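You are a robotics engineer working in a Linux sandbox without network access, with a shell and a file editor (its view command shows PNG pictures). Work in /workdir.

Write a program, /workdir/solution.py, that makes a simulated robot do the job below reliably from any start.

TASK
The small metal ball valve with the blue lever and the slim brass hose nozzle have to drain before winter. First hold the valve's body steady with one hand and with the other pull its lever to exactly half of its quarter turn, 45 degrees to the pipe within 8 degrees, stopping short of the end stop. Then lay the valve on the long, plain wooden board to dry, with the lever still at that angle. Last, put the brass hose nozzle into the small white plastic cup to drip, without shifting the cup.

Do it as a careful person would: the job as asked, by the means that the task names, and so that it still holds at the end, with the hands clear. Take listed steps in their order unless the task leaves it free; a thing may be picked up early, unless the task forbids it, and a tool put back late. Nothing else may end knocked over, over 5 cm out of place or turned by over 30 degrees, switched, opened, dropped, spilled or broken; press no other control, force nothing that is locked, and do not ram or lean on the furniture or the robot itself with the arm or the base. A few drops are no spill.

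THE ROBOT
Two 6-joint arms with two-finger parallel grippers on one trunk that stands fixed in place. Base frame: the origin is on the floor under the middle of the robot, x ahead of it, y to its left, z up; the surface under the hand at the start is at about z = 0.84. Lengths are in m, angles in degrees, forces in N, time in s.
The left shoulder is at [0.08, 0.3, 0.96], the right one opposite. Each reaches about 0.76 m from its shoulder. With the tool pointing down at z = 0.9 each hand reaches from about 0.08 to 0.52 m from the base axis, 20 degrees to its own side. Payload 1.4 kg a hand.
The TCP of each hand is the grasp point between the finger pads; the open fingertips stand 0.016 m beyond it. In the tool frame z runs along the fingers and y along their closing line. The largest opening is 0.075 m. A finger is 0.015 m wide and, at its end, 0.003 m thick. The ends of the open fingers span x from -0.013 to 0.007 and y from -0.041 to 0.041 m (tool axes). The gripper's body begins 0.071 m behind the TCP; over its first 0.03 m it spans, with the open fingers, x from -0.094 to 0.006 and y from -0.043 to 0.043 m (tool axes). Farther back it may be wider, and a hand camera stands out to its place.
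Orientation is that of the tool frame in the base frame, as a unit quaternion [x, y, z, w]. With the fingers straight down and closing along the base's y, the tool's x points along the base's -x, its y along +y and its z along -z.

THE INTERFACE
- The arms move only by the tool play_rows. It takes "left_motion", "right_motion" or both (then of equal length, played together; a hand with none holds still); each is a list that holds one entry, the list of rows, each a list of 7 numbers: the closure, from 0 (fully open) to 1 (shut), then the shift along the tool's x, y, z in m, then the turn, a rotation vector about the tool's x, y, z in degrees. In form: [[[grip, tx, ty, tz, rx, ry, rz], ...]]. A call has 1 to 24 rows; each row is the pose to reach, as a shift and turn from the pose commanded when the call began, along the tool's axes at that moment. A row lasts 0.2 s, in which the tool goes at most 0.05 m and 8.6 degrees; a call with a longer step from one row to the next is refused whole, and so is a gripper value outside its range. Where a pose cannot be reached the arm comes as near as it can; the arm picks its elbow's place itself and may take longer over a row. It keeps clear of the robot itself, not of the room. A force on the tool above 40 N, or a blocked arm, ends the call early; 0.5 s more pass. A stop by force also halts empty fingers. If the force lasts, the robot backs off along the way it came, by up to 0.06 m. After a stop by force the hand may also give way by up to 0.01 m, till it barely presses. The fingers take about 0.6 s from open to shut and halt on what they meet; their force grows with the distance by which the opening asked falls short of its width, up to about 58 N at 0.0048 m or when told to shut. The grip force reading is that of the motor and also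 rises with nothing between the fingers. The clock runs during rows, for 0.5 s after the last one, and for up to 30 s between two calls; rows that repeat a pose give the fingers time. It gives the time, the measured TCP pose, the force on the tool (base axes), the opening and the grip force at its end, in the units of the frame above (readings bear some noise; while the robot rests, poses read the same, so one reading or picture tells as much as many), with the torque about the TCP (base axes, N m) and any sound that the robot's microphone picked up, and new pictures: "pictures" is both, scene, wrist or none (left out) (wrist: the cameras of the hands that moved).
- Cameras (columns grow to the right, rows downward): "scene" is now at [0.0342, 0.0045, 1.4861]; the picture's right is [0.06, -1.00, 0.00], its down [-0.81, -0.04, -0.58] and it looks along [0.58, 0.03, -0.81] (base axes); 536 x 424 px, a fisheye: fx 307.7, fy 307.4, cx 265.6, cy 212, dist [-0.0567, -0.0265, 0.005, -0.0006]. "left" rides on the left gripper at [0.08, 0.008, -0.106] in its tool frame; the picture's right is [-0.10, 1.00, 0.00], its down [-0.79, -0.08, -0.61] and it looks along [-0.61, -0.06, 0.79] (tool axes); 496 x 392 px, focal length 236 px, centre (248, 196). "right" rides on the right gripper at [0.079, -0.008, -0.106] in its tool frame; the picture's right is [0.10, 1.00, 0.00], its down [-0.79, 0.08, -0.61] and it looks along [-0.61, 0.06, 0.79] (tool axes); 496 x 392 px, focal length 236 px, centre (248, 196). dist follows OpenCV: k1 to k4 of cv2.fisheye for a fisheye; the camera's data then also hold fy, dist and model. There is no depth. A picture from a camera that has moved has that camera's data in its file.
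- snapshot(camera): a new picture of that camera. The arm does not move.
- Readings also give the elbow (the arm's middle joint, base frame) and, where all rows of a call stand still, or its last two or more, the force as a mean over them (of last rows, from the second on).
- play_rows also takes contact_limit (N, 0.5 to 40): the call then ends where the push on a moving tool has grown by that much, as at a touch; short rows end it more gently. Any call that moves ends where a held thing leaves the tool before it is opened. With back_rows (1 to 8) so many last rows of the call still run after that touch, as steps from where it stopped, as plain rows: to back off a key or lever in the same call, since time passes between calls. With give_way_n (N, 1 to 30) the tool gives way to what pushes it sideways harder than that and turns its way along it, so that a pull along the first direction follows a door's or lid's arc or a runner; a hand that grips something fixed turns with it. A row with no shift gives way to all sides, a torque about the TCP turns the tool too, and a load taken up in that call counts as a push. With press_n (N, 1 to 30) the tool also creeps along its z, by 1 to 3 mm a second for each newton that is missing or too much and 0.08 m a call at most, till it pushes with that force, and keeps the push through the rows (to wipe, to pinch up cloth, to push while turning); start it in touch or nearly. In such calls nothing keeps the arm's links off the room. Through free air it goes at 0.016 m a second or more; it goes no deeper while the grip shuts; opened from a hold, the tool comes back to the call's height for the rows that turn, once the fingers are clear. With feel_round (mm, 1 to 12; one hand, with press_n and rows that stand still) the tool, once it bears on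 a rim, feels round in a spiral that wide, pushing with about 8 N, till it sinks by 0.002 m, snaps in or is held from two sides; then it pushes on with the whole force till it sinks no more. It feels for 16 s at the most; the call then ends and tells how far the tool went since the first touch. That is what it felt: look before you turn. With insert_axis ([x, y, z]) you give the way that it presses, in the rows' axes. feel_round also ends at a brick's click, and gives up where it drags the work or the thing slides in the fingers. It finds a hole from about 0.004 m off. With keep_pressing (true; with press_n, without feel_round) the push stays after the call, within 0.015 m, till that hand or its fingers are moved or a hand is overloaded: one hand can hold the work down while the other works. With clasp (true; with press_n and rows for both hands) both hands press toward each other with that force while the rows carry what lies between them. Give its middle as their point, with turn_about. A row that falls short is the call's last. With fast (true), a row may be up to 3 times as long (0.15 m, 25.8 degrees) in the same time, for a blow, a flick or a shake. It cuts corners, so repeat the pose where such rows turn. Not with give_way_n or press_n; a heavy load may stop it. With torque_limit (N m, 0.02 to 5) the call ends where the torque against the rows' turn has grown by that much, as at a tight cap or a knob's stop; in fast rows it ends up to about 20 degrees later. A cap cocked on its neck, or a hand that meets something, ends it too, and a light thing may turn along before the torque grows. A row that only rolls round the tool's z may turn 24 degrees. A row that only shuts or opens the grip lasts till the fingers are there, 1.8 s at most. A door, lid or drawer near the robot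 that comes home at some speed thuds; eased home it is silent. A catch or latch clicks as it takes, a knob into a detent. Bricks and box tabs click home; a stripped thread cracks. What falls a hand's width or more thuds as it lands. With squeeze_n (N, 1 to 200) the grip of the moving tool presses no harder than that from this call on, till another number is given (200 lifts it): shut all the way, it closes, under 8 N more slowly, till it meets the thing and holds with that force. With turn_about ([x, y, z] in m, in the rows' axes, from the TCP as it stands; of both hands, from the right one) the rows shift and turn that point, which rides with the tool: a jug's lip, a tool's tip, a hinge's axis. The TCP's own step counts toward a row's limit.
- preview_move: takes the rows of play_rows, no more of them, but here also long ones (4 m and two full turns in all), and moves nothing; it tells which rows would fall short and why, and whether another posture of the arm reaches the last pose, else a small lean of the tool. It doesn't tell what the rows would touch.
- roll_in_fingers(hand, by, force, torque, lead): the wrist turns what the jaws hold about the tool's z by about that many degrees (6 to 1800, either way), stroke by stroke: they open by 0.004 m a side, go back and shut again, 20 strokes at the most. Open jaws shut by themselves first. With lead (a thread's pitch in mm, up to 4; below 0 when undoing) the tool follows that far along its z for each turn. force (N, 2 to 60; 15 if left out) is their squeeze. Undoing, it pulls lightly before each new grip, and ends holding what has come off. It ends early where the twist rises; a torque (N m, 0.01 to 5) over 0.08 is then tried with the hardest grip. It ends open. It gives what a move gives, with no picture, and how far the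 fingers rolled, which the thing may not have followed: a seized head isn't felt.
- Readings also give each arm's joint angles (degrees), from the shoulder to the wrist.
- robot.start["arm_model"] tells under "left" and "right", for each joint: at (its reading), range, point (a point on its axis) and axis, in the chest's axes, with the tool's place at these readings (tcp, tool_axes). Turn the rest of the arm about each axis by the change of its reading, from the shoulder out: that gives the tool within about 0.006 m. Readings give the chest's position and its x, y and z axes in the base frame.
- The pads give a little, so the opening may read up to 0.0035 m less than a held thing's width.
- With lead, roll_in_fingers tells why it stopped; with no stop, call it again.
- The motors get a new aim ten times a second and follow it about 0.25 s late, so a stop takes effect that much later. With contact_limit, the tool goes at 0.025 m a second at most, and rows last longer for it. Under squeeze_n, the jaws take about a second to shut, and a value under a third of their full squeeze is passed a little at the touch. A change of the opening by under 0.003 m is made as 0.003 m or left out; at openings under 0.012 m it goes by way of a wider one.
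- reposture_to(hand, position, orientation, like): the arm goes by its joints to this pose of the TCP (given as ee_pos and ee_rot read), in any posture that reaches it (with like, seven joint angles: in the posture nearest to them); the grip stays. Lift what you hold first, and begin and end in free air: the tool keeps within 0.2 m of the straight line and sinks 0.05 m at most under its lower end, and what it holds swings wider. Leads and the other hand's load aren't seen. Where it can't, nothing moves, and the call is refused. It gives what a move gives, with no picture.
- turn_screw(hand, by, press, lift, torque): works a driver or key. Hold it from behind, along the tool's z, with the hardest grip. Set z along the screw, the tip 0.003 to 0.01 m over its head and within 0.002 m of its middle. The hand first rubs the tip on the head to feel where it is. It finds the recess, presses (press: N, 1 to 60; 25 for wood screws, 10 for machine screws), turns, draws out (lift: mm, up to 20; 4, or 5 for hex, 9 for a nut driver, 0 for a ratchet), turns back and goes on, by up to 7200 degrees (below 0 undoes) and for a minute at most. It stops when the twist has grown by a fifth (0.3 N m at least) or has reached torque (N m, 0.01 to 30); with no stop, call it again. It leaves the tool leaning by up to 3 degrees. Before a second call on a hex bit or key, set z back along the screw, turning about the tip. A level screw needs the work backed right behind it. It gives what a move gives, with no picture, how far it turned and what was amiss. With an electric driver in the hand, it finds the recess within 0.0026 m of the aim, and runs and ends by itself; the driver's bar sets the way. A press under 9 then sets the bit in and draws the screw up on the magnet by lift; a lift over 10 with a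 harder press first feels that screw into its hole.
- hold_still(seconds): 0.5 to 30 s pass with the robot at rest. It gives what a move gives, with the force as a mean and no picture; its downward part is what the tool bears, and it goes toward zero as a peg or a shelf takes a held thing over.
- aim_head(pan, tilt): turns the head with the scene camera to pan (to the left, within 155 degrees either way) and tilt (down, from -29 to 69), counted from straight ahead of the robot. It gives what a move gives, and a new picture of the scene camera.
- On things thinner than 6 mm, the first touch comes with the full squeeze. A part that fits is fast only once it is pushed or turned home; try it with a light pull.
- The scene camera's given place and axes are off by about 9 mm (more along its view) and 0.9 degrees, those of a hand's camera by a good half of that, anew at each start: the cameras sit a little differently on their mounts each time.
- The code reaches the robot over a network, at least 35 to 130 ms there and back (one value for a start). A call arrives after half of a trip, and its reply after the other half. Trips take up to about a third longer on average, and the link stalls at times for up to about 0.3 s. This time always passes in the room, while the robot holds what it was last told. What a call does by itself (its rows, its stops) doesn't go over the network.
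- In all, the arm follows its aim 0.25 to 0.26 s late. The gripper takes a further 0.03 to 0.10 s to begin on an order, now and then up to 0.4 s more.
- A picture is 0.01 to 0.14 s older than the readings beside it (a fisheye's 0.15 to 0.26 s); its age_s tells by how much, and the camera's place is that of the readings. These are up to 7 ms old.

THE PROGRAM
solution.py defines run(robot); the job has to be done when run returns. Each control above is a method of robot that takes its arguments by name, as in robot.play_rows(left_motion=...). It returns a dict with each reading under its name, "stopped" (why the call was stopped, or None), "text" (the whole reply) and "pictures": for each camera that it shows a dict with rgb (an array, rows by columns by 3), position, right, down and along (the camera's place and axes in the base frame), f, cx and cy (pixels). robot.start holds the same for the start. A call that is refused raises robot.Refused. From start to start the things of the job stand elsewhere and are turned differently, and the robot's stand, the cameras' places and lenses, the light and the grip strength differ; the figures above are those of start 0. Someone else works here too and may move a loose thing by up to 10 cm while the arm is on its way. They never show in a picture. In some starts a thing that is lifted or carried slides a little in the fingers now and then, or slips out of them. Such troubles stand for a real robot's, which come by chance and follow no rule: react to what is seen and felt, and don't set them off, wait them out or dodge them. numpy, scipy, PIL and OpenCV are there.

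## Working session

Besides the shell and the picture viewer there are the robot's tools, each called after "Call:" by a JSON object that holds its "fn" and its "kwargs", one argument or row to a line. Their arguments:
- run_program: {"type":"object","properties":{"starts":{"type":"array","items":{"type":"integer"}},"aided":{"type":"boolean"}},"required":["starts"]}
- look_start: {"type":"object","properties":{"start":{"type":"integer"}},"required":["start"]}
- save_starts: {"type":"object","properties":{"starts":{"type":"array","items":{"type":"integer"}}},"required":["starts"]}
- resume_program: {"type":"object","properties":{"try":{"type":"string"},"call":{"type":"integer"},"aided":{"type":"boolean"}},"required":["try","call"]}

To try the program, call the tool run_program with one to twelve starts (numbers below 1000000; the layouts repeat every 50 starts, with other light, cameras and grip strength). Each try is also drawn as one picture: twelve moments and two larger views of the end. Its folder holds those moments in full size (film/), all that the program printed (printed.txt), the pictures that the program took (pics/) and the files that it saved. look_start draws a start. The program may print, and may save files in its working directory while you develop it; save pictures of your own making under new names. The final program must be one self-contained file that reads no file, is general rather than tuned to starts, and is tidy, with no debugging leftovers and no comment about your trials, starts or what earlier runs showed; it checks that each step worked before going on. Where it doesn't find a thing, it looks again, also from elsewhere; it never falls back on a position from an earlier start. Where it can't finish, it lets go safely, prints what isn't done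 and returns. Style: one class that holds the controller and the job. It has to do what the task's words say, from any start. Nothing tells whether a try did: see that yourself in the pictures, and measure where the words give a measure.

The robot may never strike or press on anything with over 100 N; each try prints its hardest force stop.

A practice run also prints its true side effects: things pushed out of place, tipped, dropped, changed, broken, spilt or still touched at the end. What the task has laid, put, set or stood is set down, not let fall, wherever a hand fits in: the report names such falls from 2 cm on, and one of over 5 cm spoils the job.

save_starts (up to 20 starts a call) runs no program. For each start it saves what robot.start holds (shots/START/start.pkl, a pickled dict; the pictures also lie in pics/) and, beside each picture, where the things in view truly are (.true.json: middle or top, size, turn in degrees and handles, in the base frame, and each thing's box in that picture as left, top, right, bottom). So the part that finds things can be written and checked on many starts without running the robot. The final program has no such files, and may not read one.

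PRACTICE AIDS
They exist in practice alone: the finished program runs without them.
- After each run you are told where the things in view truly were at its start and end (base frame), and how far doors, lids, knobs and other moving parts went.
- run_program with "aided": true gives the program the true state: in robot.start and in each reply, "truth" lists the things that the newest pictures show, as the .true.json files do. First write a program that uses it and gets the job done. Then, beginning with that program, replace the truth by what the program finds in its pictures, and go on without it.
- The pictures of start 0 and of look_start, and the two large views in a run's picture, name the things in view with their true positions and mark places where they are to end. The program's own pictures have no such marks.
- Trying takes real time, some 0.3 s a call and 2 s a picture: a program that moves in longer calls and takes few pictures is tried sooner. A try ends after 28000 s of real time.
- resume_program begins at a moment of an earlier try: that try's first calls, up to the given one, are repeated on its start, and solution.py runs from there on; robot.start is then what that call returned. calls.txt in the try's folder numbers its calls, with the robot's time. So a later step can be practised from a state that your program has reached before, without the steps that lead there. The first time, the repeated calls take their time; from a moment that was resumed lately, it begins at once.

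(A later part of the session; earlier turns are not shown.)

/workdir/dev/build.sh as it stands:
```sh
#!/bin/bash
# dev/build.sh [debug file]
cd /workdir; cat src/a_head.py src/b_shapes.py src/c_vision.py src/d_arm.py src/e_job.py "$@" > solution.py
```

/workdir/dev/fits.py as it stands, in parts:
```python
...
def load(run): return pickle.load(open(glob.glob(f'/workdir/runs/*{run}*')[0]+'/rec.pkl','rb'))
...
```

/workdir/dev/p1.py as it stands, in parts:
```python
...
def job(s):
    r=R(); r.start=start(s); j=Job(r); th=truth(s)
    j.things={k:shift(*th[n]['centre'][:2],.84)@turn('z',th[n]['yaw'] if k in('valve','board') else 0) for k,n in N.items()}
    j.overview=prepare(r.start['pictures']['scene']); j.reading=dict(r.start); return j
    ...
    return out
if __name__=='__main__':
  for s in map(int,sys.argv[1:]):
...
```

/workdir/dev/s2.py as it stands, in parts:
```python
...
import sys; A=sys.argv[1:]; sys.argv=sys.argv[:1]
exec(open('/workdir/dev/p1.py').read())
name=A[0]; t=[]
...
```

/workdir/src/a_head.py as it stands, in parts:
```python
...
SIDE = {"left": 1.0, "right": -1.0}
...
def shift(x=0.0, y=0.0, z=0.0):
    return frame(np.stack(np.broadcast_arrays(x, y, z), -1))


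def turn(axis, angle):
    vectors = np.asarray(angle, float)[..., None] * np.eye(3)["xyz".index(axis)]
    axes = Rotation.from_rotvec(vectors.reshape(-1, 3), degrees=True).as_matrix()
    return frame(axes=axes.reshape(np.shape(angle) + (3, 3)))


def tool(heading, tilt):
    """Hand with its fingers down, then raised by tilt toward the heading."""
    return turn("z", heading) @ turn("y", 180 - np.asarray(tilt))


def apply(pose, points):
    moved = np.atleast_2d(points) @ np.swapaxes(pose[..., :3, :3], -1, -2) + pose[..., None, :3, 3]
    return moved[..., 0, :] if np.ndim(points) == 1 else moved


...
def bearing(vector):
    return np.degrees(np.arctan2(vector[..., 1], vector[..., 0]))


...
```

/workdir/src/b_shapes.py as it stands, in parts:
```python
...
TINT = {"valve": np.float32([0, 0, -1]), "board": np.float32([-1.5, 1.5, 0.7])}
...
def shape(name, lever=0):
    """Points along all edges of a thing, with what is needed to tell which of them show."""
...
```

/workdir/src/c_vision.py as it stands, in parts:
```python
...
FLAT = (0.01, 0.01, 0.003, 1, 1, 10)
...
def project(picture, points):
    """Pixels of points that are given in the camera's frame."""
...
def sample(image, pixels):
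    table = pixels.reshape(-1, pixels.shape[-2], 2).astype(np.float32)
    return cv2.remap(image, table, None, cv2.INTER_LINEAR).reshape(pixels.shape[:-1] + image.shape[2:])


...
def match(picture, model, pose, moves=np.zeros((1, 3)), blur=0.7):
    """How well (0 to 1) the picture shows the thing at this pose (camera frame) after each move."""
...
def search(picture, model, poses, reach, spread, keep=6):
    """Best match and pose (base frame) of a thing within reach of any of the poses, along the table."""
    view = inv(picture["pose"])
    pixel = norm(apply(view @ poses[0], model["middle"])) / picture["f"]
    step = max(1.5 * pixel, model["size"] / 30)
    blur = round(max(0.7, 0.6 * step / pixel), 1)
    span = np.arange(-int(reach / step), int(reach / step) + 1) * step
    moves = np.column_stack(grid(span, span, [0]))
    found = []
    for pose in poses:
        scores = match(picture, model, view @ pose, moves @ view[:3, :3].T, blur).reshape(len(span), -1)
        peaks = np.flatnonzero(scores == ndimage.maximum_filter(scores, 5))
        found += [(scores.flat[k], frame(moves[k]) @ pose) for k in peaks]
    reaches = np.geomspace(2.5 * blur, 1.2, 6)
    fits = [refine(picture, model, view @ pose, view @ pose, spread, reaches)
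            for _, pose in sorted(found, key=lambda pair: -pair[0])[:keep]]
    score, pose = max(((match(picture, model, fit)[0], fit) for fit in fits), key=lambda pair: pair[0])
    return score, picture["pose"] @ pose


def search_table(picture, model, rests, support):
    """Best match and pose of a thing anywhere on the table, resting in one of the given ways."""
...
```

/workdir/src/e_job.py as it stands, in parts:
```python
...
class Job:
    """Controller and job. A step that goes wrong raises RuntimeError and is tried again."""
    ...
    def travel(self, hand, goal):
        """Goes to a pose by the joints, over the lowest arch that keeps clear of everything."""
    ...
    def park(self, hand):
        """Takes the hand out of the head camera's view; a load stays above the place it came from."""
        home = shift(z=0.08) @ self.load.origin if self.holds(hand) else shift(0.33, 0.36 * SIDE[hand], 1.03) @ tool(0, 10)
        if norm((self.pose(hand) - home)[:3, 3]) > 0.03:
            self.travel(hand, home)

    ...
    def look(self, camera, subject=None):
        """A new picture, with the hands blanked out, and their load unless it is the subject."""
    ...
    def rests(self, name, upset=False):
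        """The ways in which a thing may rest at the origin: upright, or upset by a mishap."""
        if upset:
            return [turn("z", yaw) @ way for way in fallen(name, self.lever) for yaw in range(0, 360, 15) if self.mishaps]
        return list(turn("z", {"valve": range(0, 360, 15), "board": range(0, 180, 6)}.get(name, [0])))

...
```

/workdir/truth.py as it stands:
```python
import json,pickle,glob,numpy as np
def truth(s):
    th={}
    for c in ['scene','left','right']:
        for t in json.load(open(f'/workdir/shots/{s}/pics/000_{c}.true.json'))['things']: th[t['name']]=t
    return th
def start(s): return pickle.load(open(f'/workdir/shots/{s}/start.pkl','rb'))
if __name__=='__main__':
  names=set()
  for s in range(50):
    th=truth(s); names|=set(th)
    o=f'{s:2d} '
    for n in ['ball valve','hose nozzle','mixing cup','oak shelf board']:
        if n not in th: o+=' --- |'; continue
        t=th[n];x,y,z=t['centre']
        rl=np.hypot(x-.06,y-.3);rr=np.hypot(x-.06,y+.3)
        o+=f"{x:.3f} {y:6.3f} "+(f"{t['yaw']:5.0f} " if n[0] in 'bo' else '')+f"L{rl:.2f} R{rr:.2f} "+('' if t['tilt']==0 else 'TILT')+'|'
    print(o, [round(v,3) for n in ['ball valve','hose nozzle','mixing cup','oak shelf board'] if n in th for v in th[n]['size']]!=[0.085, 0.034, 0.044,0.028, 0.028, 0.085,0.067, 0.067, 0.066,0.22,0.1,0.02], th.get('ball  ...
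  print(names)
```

View /workdir/pics/m.png

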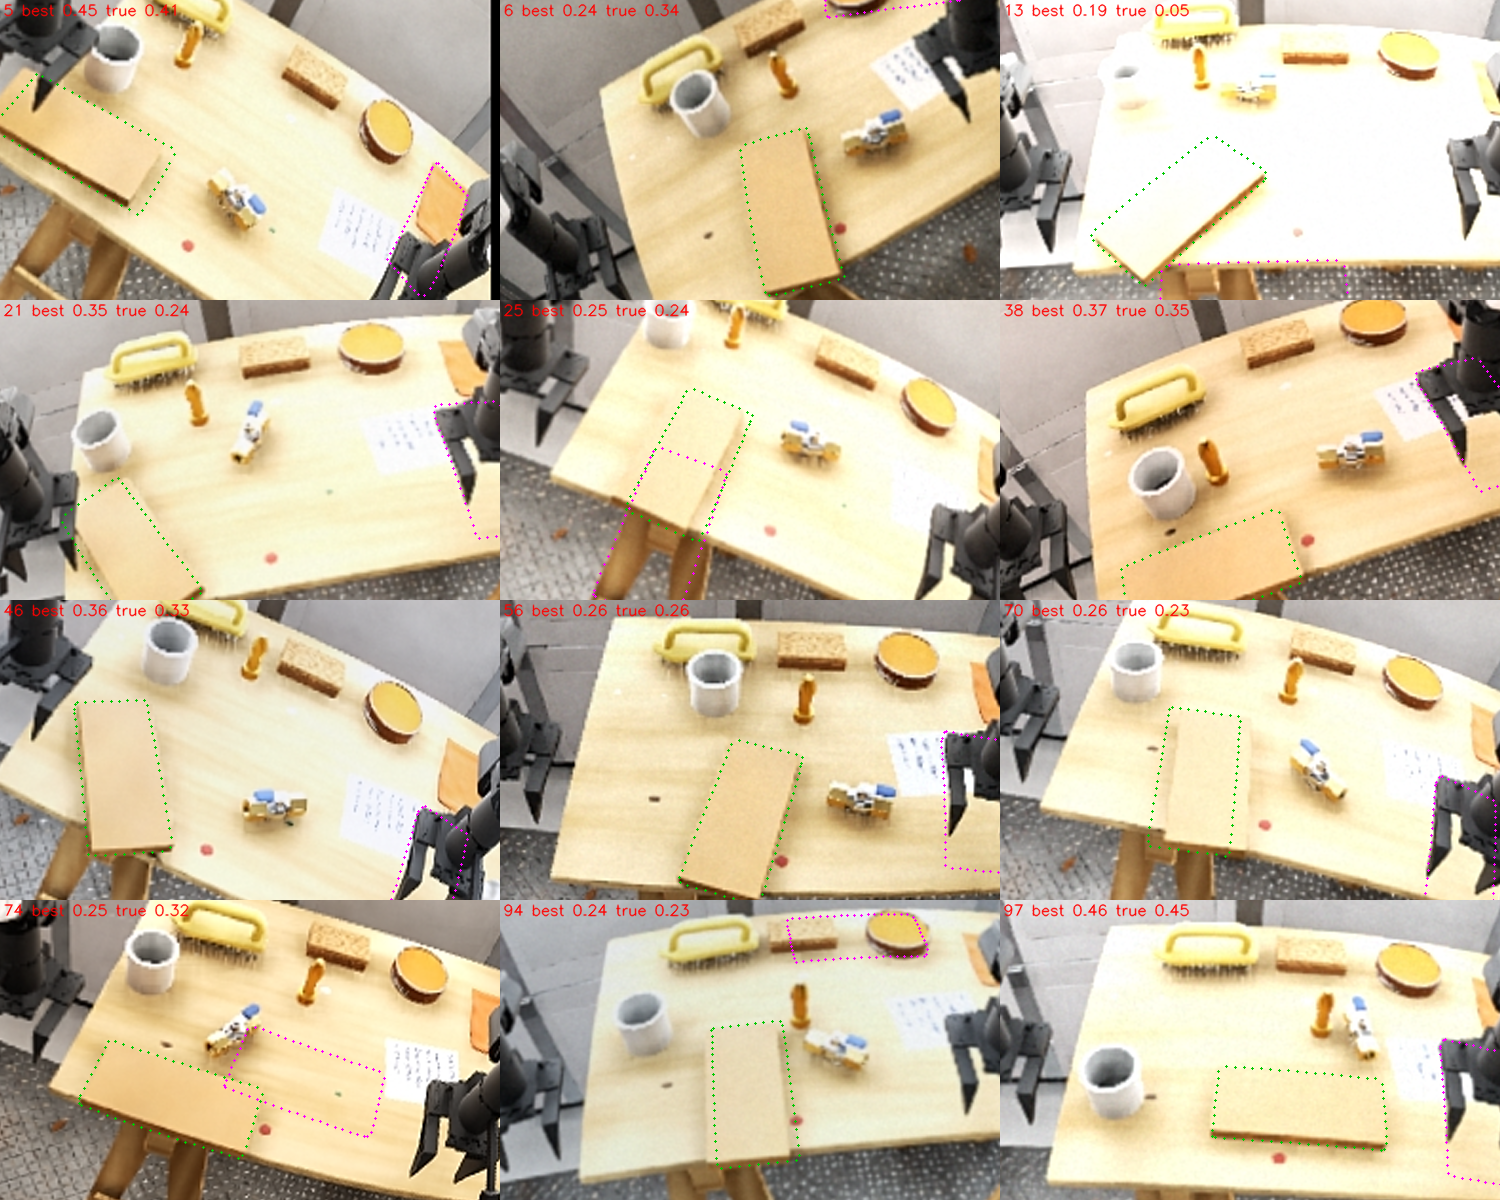

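```bash
cd /workdir; cat > dev/b1.py <<'E'
import sys; A=sys.argv[1:]; sys.argv=sys.argv[:1]
exec(open('/workdir/dev/p1.py').read())
def shot(s):
    j=job(s); T=j.things['board']; j.things={}
    class Rb:
        def snapshot(self,camera): return j.reading
    j.robot=Rb(); return j,j.look('scene'),T
def top(p,img,z=.86,step=.003):
    X,Y=np.meshgrid(np.arange(.8,.25,-step),np.arange(.36,-.3,-step),indexing='ij')
    return sample(img,project(p,apply(inv(p['pose']),np.stack([X,Y,0*X+z],-1).reshape(-1,3)).reshape(*X.shape,3)))
if __name__=='__main__':
    rows=[]
    for s in map(int,A):
        j,p,T=shot(s); rgb=top(p,p['rgb']); lab=top(p,cv2.GaussianBlur(p['lab'],(0,0),1)); ref=np.median(lab[50:130,60:200].reshape(-1,3),0); d=lab-ref
        g=lambda x,k: cv2.cvtColor(np.uint8((128+x*k).clip(0,255)),cv2.COLOR_GRAY2RGB)
        r=np.hstack([rgb,g(-d[...,0],8),g(d[...,1],12),g(d[...,2],8)]); cv2.putText(r,str(s),(3,15),0,.5,(255,0,0),1,16); rows.append(r[...,::-1])
    h=len(rows)//2; cv2.imwrite('/workdir/pics/m.png',np.hstack([np.vstack(rows[:h]),np.vstack(rows[h:])]))
E
python3 dev/b1.py 4 5 13 21 25 56 70 74 94 8 63 71
```

```text
(no output)
```

View /workdir/pics/m.png

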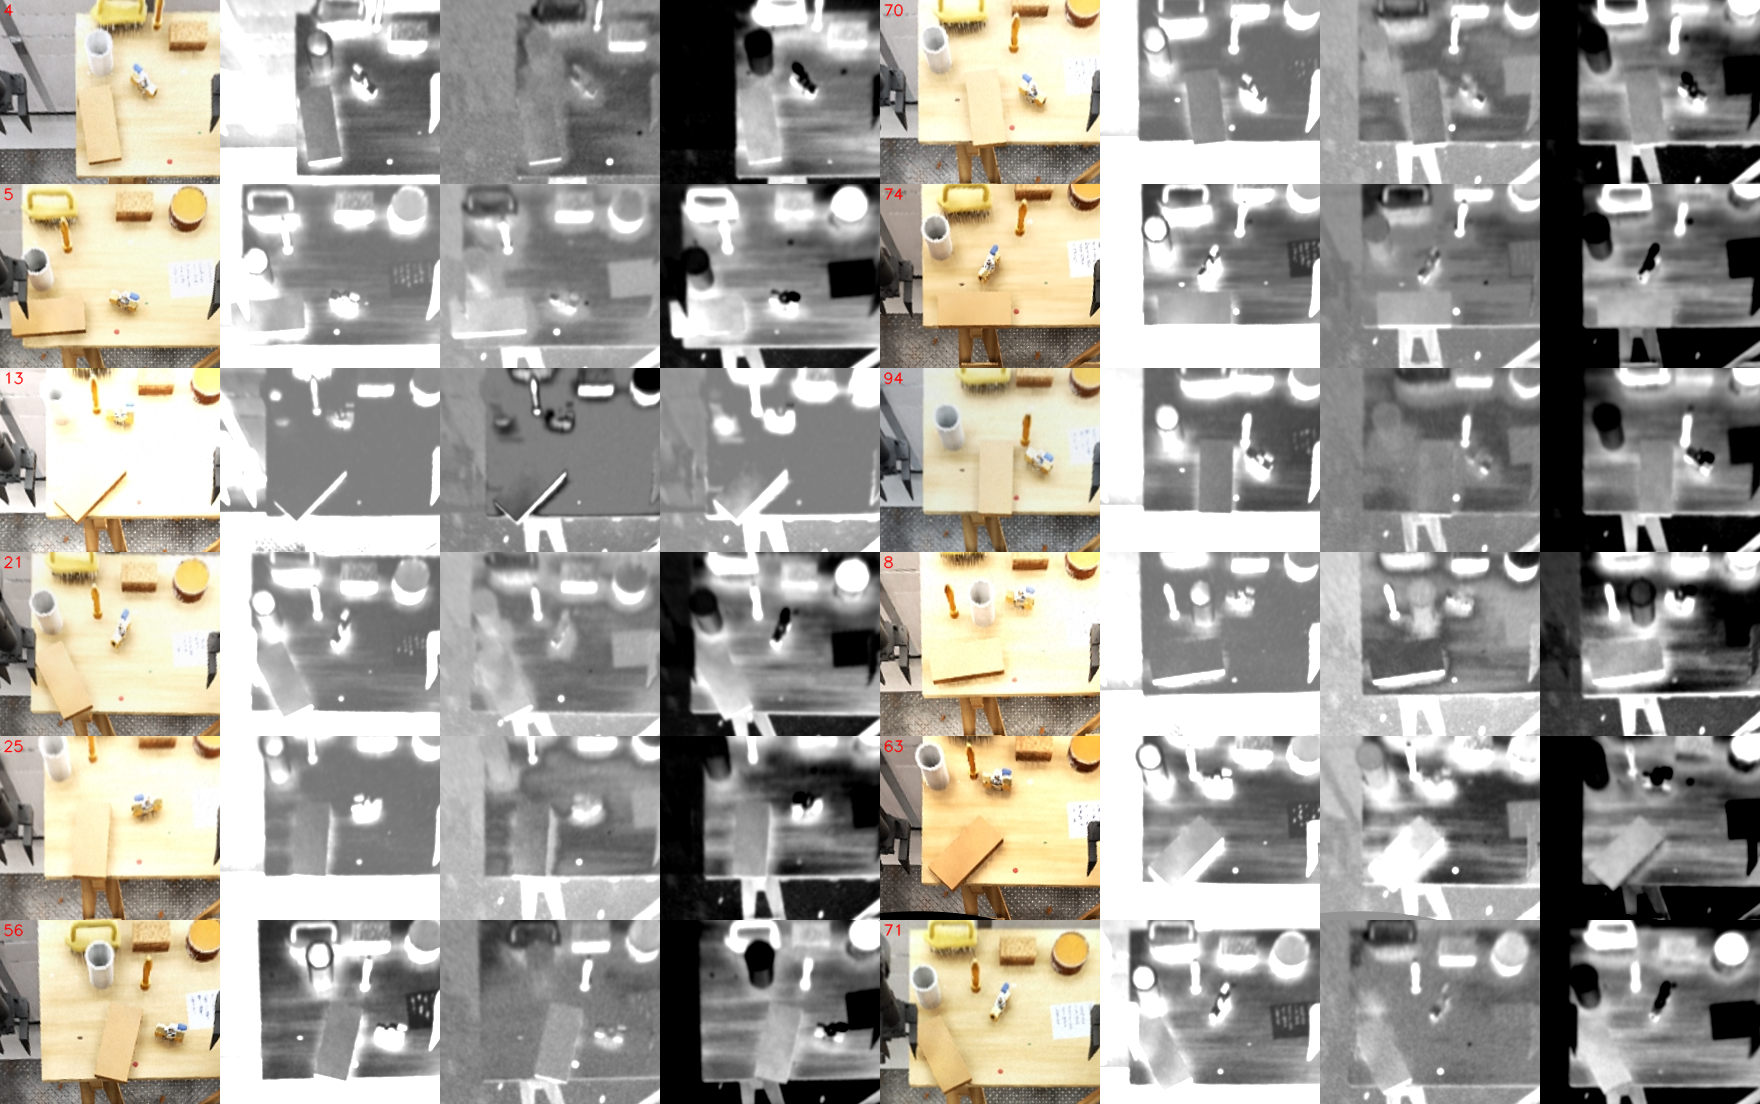

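```bash
cd /workdir; cat > dev/b2.py <<'E'
exec(open('/workdir/dev/b1.py').read().rsplit('if __name__',1)[0])
o=[]
for s in range(100):
    j,p,T=shot(s); rgb=top(p,p['rgb'])[50:130,60:200].reshape(-1,3); o.append((int(np.median(rgb[:,2])),int(np.median(rgb[:,1])),s,*j.reading['head pan, tilt'],int(p['rgb'].mean())))
o.sort(reverse=True); print(o[:14]); print(o[-5:]); a=np.array(o); print(np.corrcoef(a[:,0],a[:,4])[0,1],np.percentile(a[:,5],[0,25,50,75,100]))
E
python3 dev/b2.py
cat > dev/e10.py <<'E'

def run(robot):
    j=Job(robot)
    for h in SIDE: j.park(h)
    for aim in ((0,42),(0,25),(0,10),(0,60),(-30,42),(30,42)):
        robot.aim_head(pan=aim[0],tilt=aim[1])
    for h,s in SIDE.items():
        j.travel(h,shift(.4,.15*s,1.08)@tool(-25*s,25)); robot.snapshot(camera=h); j.park(h)
E
dev/build.sh dev/e10.py
```

```text
[(255, 255, 13, -1.5, 68.8, 172), (246, 254, 34, -26.4, 67.9, 172), (222, 254, 58, 13.3, 53.5, 159), (219, 253, 85, 37.6, 52.5, 161), (218, 248, 53, 35.5, 58.1, 146), (215, 251, 97, 3.7, 65.1, 155), (215, 247, 83, 5.5, 68.8, 145), (213, 253, 8, 0.5, 66.9, 157), (212, 244, 90, 9.4, 66.1, 143), (211, 252, 25, 24.8, 65.0, 144), (210, 248, 70, 13.9, 68.8, 144), (210, 245, 5, 40.3, 50.4, 150), (209, 251, 61, -15.0, 68.8, 152), (209, 245, 21, -11.6, 66.6, 148)]
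[(141, 201, 49, 18.6, 38.8, 133), (136, 183, 66, 9.0, 40.9, 121), (131, 178, 68, 6.7, 39.8, 122), (122, 168, 79, 26.1, 46.2, 104), (111, 168, 73, -12.9, 33.5, 118)]
0.7117556786286126 [104.   133.   141.   149.25 172.  ]
```

Call:
{"fn": "run_program", "kwargs": {
  "starts": [13],
  "aided": true
}}

```text
start 13: the program ran to its end; ended at 32 s after 16 calls; force stops 0; side effects: none; picture: runs/025_start13/film.png
truly, at the start (base frame, m): ball valve middle [0.678, 0.009, 0.862], turned -97.0 degrees; ball valve lever middle [0.676, -0.006, 0.888], turned to 0.0 degrees (shut 90.0, open 0.0); oak shelf board middle [0.464, 0.101, 0.85], turned 136.0 degrees; hose nozzle middle [0.713, 0.083, 0.882], turned 90.0 degrees; mixing cup middle [0.7, 0.194, 0.873], turned -16.0 degrees; chore list middle [0.585, -0.28, 0.84], its own corners [[0.634, -0.206, 0.84], [0.524, -0.215, 0.84], [0.536, -0.355, 0.84], [0.646, -0.345, 0.84]], 100% lying open; trailer hubcap middle [0.49, -0.55, 0.853], turned -90.0 degrees; wheel cloth middle [0.727, -0.447, 0.843], its own corners [[0.796, -0.522, 0.844], [0.799, -0.383, 0.843], [0.661, -0.375, 0.845], [0.658, -0.514, 0.843]], 100% lying open; tin of paste wax middle [0.78, -0.26, 0.853], turned 90.0 degrees; sanding block middle [0.79, -0.1, 0.855], turned 90.0 degrees
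truly, at the end (base frame, m): ball valve middle [0.678, 0.009, 0.862], turned -97.0 degrees; ball valve lever middle [0.676, -0.006, 0.888], turned to 0.0 degrees (shut 90.0, open 0.0); oak shelf board middle [0.464, 0.101, 0.85], turned 136.0 degrees; hose nozzle middle [0.713, 0.083, 0.882], turned 90.0 degrees; mixing cup middle [0.7, 0.194, 0.873], turned -16.0 degrees; trailer hubcap middle [0.49, -0.55, 0.853], turned -90.0 degrees; chore list middle [0.585, -0.28, 0.84], its own corners [[0.634, -0.206, 0.84], [0.524, -0.215, 0.84], [0.536, -0.355, 0.84], [0.646, -0.345, 0.84]], 100% lying open; wheel cloth middle [0.727, -0.447, 0.843], its own corners [[0.796, -0.522, 0.844], [0.799, -0.383, 0.843], [0.661, -0.375, 0.845], [0.658, -0.514, 0.843]], 100% lying open
truly, parts that move: ball valve lever turns from 90 (shut) to 0 (open) degrees: 0 at the start, 0 to 0 on the way, 0 at the end
```

```bash
cd /workdir; cat dev/mont.py; ls runs/022_start13/pics/*.png; python3 dev/mont.py 4 0.85 $(ls runs/022_start13/pics/*.png | tail -8)
```

```text
import sys
from PIL import Image, ImageDraw
def mont(files,out,cols=3,scale=1.0,crop=None):
    ims=[Image.open(f).convert('RGB') for f in files]
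    if crop: ims=[i.crop(crop) for i in ims]
    w=int(max(i.width for i in ims)*scale);h=int(max(i.height for i in ims)*scale)
    W=Image.new('RGB',(w*cols,h*((len(ims)+cols-1)//cols)))
    for k,(i,f) in enumerate(zip(ims,files)):
        i=i.resize((int(i.width*scale),int(i.height*scale)),Image.BICUBIC)
        ImageDraw.Draw(i).text((3,3),'/'.join(f.split('/')[-3::2]),fill=(255,0,255))
        W.paste(i,((k%cols)*w,(k//cols)*h))
    W.save(out)
if __name__=='__main__': mont(sys.argv[3:],'/workdir/pics/m.png',int(sys.argv[1]),float(sys.argv[2]))ls: cannot access 'runs/022_start13/pics/*.png': No such file or directory
ls: cannot access 'runs/022_start13/pics/*.png': No such file or directory
Traceback (most recent call last):
  File "/workdir/dev/mont.py", line 13, in <module>
    if __name__=='__main__': mont(sys.argv[3:],'/workdir/pics/m.png',int(sys.argv[1]),float(sys.argv[2]))
                             ~~~~^^^^^^^^^^^^^^^^^^^^^^^^^^^^^^^^^^^^^^^^^^^^^^^^^^^^^^^^^^^^^^^^^^^^^^^^
  File "/workdir/dev/mont.py", line 6, in mont
    w=int(max(i.width for i in ims)*scale);h=int(max(i.height for i in ims)*scale)
          ~~~^^^^^^^^^^^^^^^^^^^^^^
ValueError: max() iterable argument is empty
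```

View /workdir/pics/m.png

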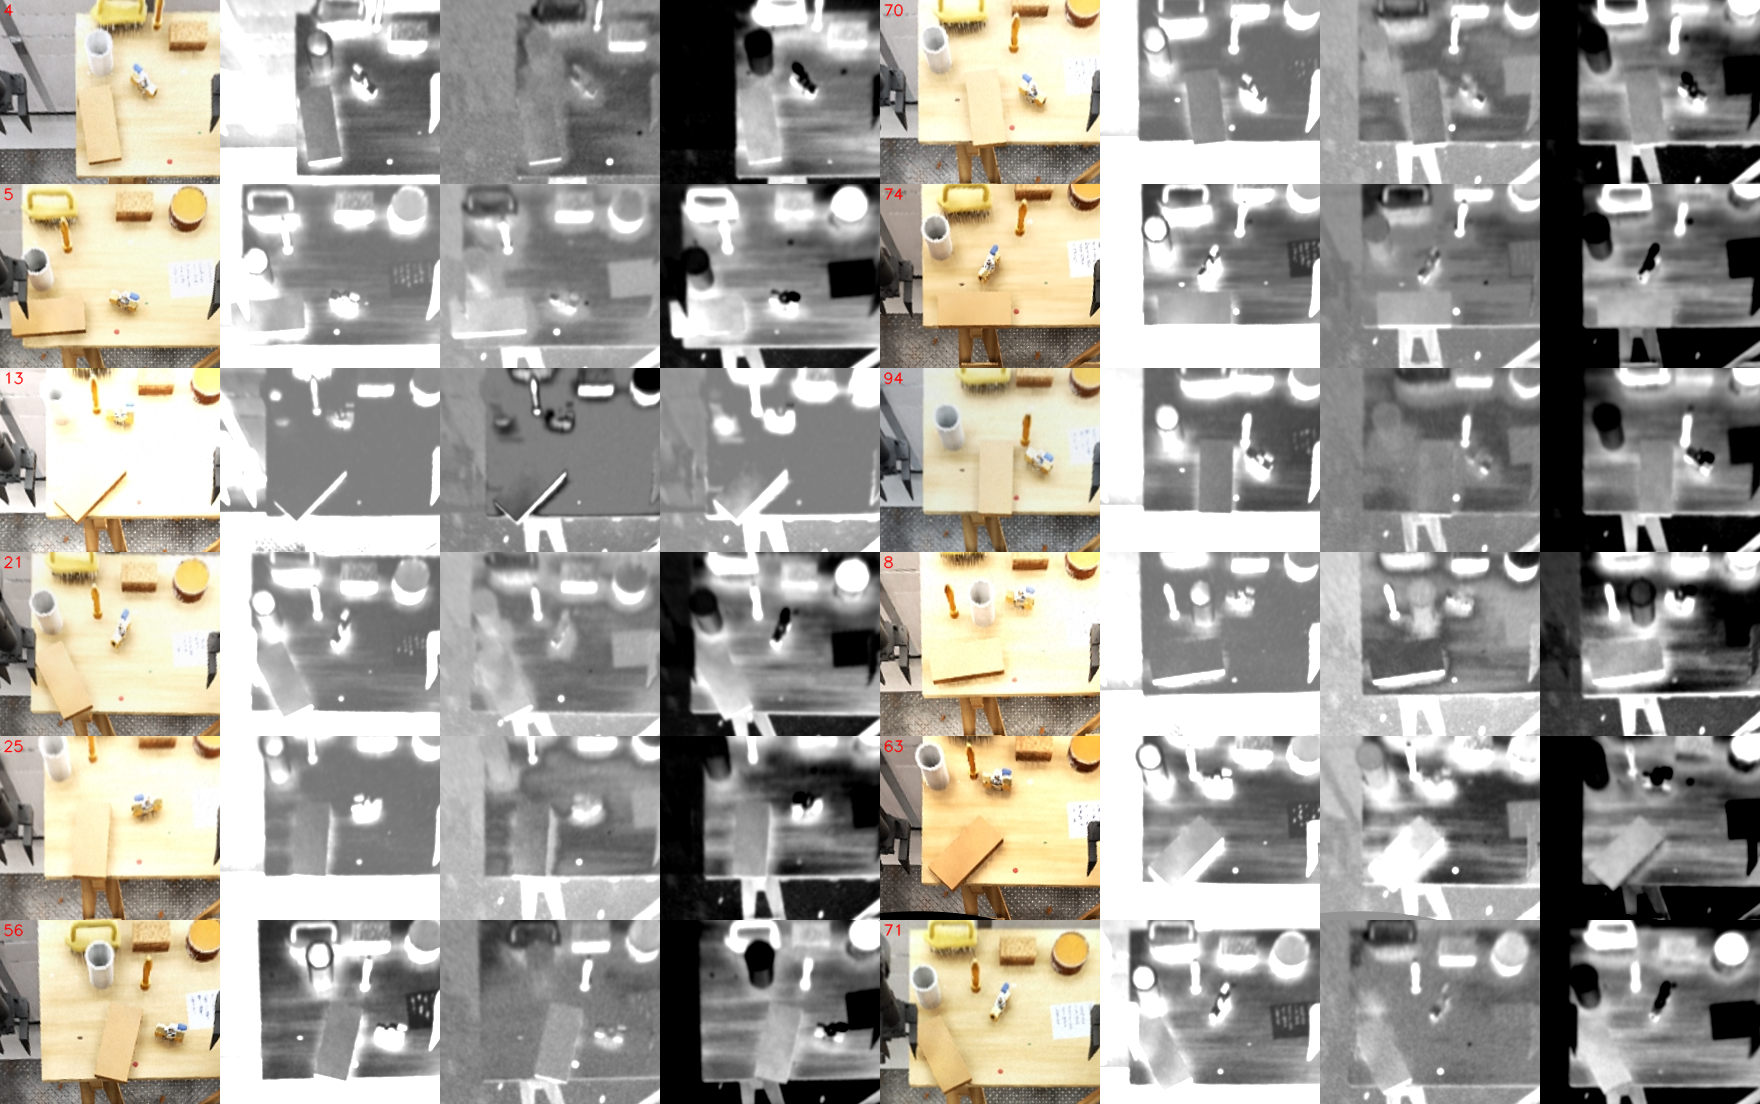

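```bash
cd /workdir; python3 dev/mont.py 4 0.7 $(ls runs/025_start13/pics/*.png | tail -8)
```

```text
(no output)
```

View /workdir/pics/m.png

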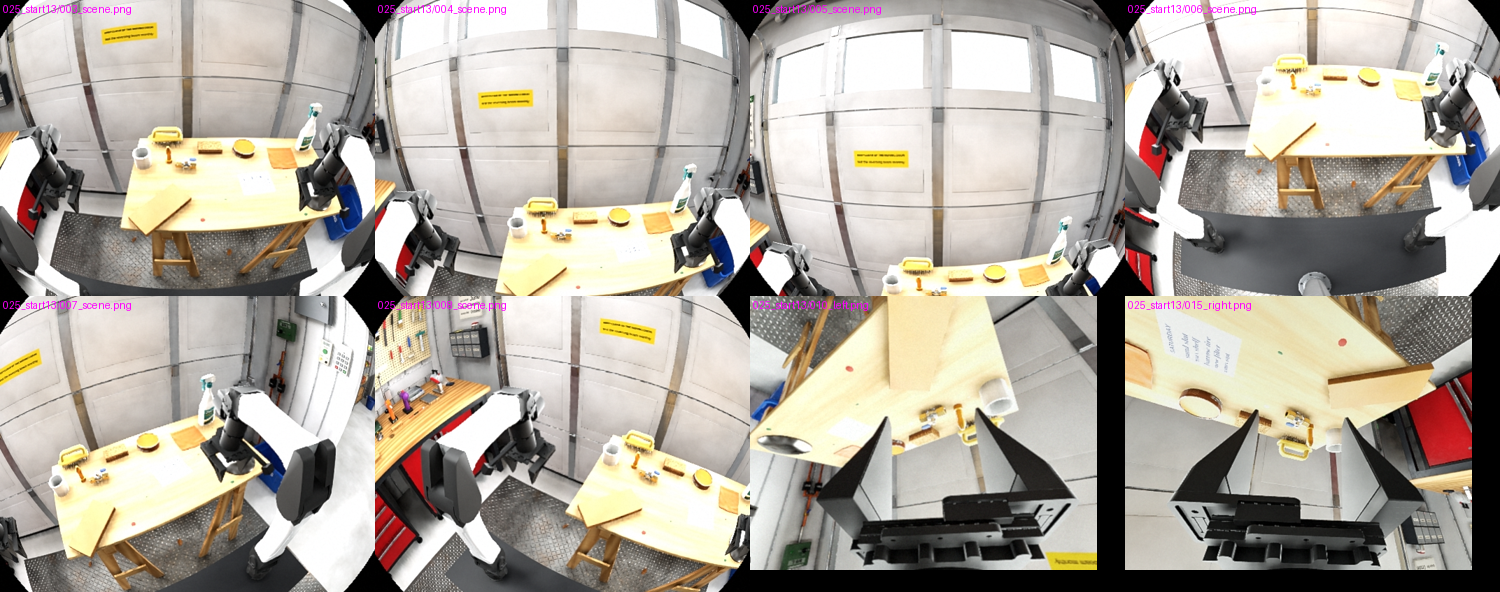

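```bash
cd /workdir; cat > dev/b3.py <<'E'
exec(open('/workdir/dev/b1.py').read().rsplit('if __name__',1)[0])
# features inside the true board and on the rest of the table
rows=[]; keep={}
for s in range(100):
    if s in (13,34): continue
    j,p,T=shot(s); M=shape('board'); sc,Q=search(p,M,[T],.035,FLAT); keep[s]=Q
    sm=cv2.GaussianBlur(p['rgb'].astype(np.float32)/255,(0,0),.7); w=(sm[...,0]-sm[...,2])/(sm[...,0]+sm[...,2]+.04)
    m=p['colour']['board']>.5; px=project(p,apply(inv(p['pose'])@Q,M['core']))
    f=np.dstack([w*100,p['lab']]); ref=np.median(f[m],0); v=sample(f,px[None])[0]-ref
    rows.append([s,sc,*np.median(v,0),np.percentile(v[:,0],10),sample(p['colour']['board'],px[None]).mean(),ref[0]])
r=np.array(rows); np.set_printoptions(suppress=True,linewidth=150); print('score dw dL da db dw10 col ref'); print(np.percentile(r[:,1:],[0,5,25,50,75,100],axis=0).round(2)); print(r[np.argsort(r[:,2])[:6]].round(2))
import pickle; pickle.dump(keep,open('/tmp/boards.pkl','wb'))
E
python3 dev/b3.py
```

```text
score dw dL da db dw10 col ref
[[  0.23  -6.58  -8.94 -11.11  -5.48  -7.65   0.54   8.76]
 [  0.26  -1.15  -6.7   -4.    -0.95  -2.45   0.87  10.96]
 [  0.39   1.59  -1.94  -0.33   2.04   0.06   0.99  12.93]
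 [  0.47   3.72  -0.4    2.06   4.64   2.24   1.    16.49]
 [  0.52   6.33   1.53   3.42   6.29   4.21   1.    19.95]
 [  0.7   12.    46.24  12.04   9.48   8.89   1.    27.54]]
[[ 89.     0.39  -6.58   7.7   -3.06  -5.48  -7.65   0.96  20.42]
 [  8.     0.23  -4.16  46.24 -11.11  -1.11  -5.1    0.54  14.8 ]
 [ 23.     0.39  -1.8    6.31  -2.88  -1.62  -2.82   1.    11.71]
 [ 76.     0.42  -1.58   3.46  -2.99  -0.9   -3.9    1.    18.81]
 [ 53.     0.46  -1.16   6.61  -1.3   -0.92  -2.32   1.    14.05]
 [ 25.     0.24  -1.15  25.15  -4.84  -1.17  -4.09   0.87  14.63]]
```

```bash
cd /workdir; cat > dev/b4.py <<'E'
# python3 dev/b4.py "variant code" ... : board search with variants
import sys,pickle; V=sys.argv[1:]; sys.argv=sys.argv[:1]
exec(open('/workdir/dev/b1.py').read().rsplit('if __name__',1)[0])
SRC=open('/workdir/src/c_vision.py').read()
Q=pickle.load(open('/tmp/boards.pkl','rb'))
for v in V:
    src=SRC.replace("    score, pose = max(((match","    FITS[:]=[(match(picture,model,f)[0],picture['pose']@f) for f in fits]\n    score, pose = max(((match"); FITS=[]
    TINT['board']=np.float32([-1.5,1.5,.7])
    def rep(a,b):
        global src; assert a in src,a; src=src.replace(a,b)
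    exec(v); exec(src); shape.cache_clear(); rows=[]; t0=time.time()
    for s in Q:
        j,p,T=shot(s); M=shape('board'); p['free']=cv2.erode(p['free'],np.ones((15,15))); p['colour']['board']*=p['free']
        search_table(p,M,j.rests('board'),j.support); T=shift(*Q[s][:2,3],.84)@turn('z',bearing(T[:3,0]))
        near=lambda P: norm((P-T)[:2,3])<.04 and abs((bearing(P[:3,0])-bearing(T[:3,0])+90)%180-90)<15
        far=lambda P: norm((P-T)[:2,3])>.055
        tr=max([(a,P) for a,P in FITS if near(P)] or [(0,T)],key=lambda x:x[0]); fa=max([a for a,P in FITS if far(P)] or [0])
        rows.append((s,tr[0],fa,abs((bearing(tr[1][:3,0])-bearing(T[:3,0])+90)%180-90)))
    r=np.array(rows); print(v[:150],'\n  wrong',r[r[:,1]<r[:,2],0],'true',np.percentile(r[:,1],[2,10,50]).round(2),'false',np.percentile(r[:,2],[50,90,100]).round(2),'ratio',np.percentile(r[:,1]/(r[:,2]+.01),[2,10,50]).round(2),'yaw',np.percentile(r[:,3],[50,95]).round(1),'%.0fs'%(time.time()-t0),flush=True)
E
C='rep("np.minimum(1, 0.1 + colour)","np.minimum(1, 0.15 + colour)**3");rep("(free.sum(1) + 2)","(free.sum(1) + 2+(1-free).sum(1))")'
export OMP_NUM_THREADS=1 OPENBLAS_NUM_THREADS=1
(timeout 560 python3 dev/b4.py "$C" "$C;TINT.pop('board')" > /tmp/a.txt 2>&1 &  timeout 560 python3 dev/b4.py "$C;TINT.pop('board');rep('** 2 + 9','** 2 + 2')" "$C;TINT['board']=np.float32([0,1.5,1.5]);rep('-g @ tint','abs(g @ tint)')" > /tmp/b.txt 2>&1; wait); cat /tmp/a.txt /tmp/b.txt | cut -c1-260
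```

```text
rep("np.minimum(1, 0.1 + colour)","np.minimum(1, 0.15 + colour)**3");rep("(free.sum(1) + 2)","(free.sum(1) + 2+(1-free).sum(1))") 
  wrong [70. 74.] true [0.11 0.32 0.47] false [0.3  0.38 0.48] ratio [0.93 1.14 1.53] yaw [0.5 1.9] 303s
rep("np.minimum(1, 0.1 + colour)","np.minimum(1, 0.15 + colour)**3");rep("(free.sum(1) + 2)","(free.sum(1) + 2+(1-free).sum(1))");TINT.pop('board');re 
  wrong [ 5. 55. 94.] true [0.51 0.63 0.71] false [0.52 0.6  0.68] ratio [0.97 1.15 1.35] yaw [0.6 1.4] 312s
```

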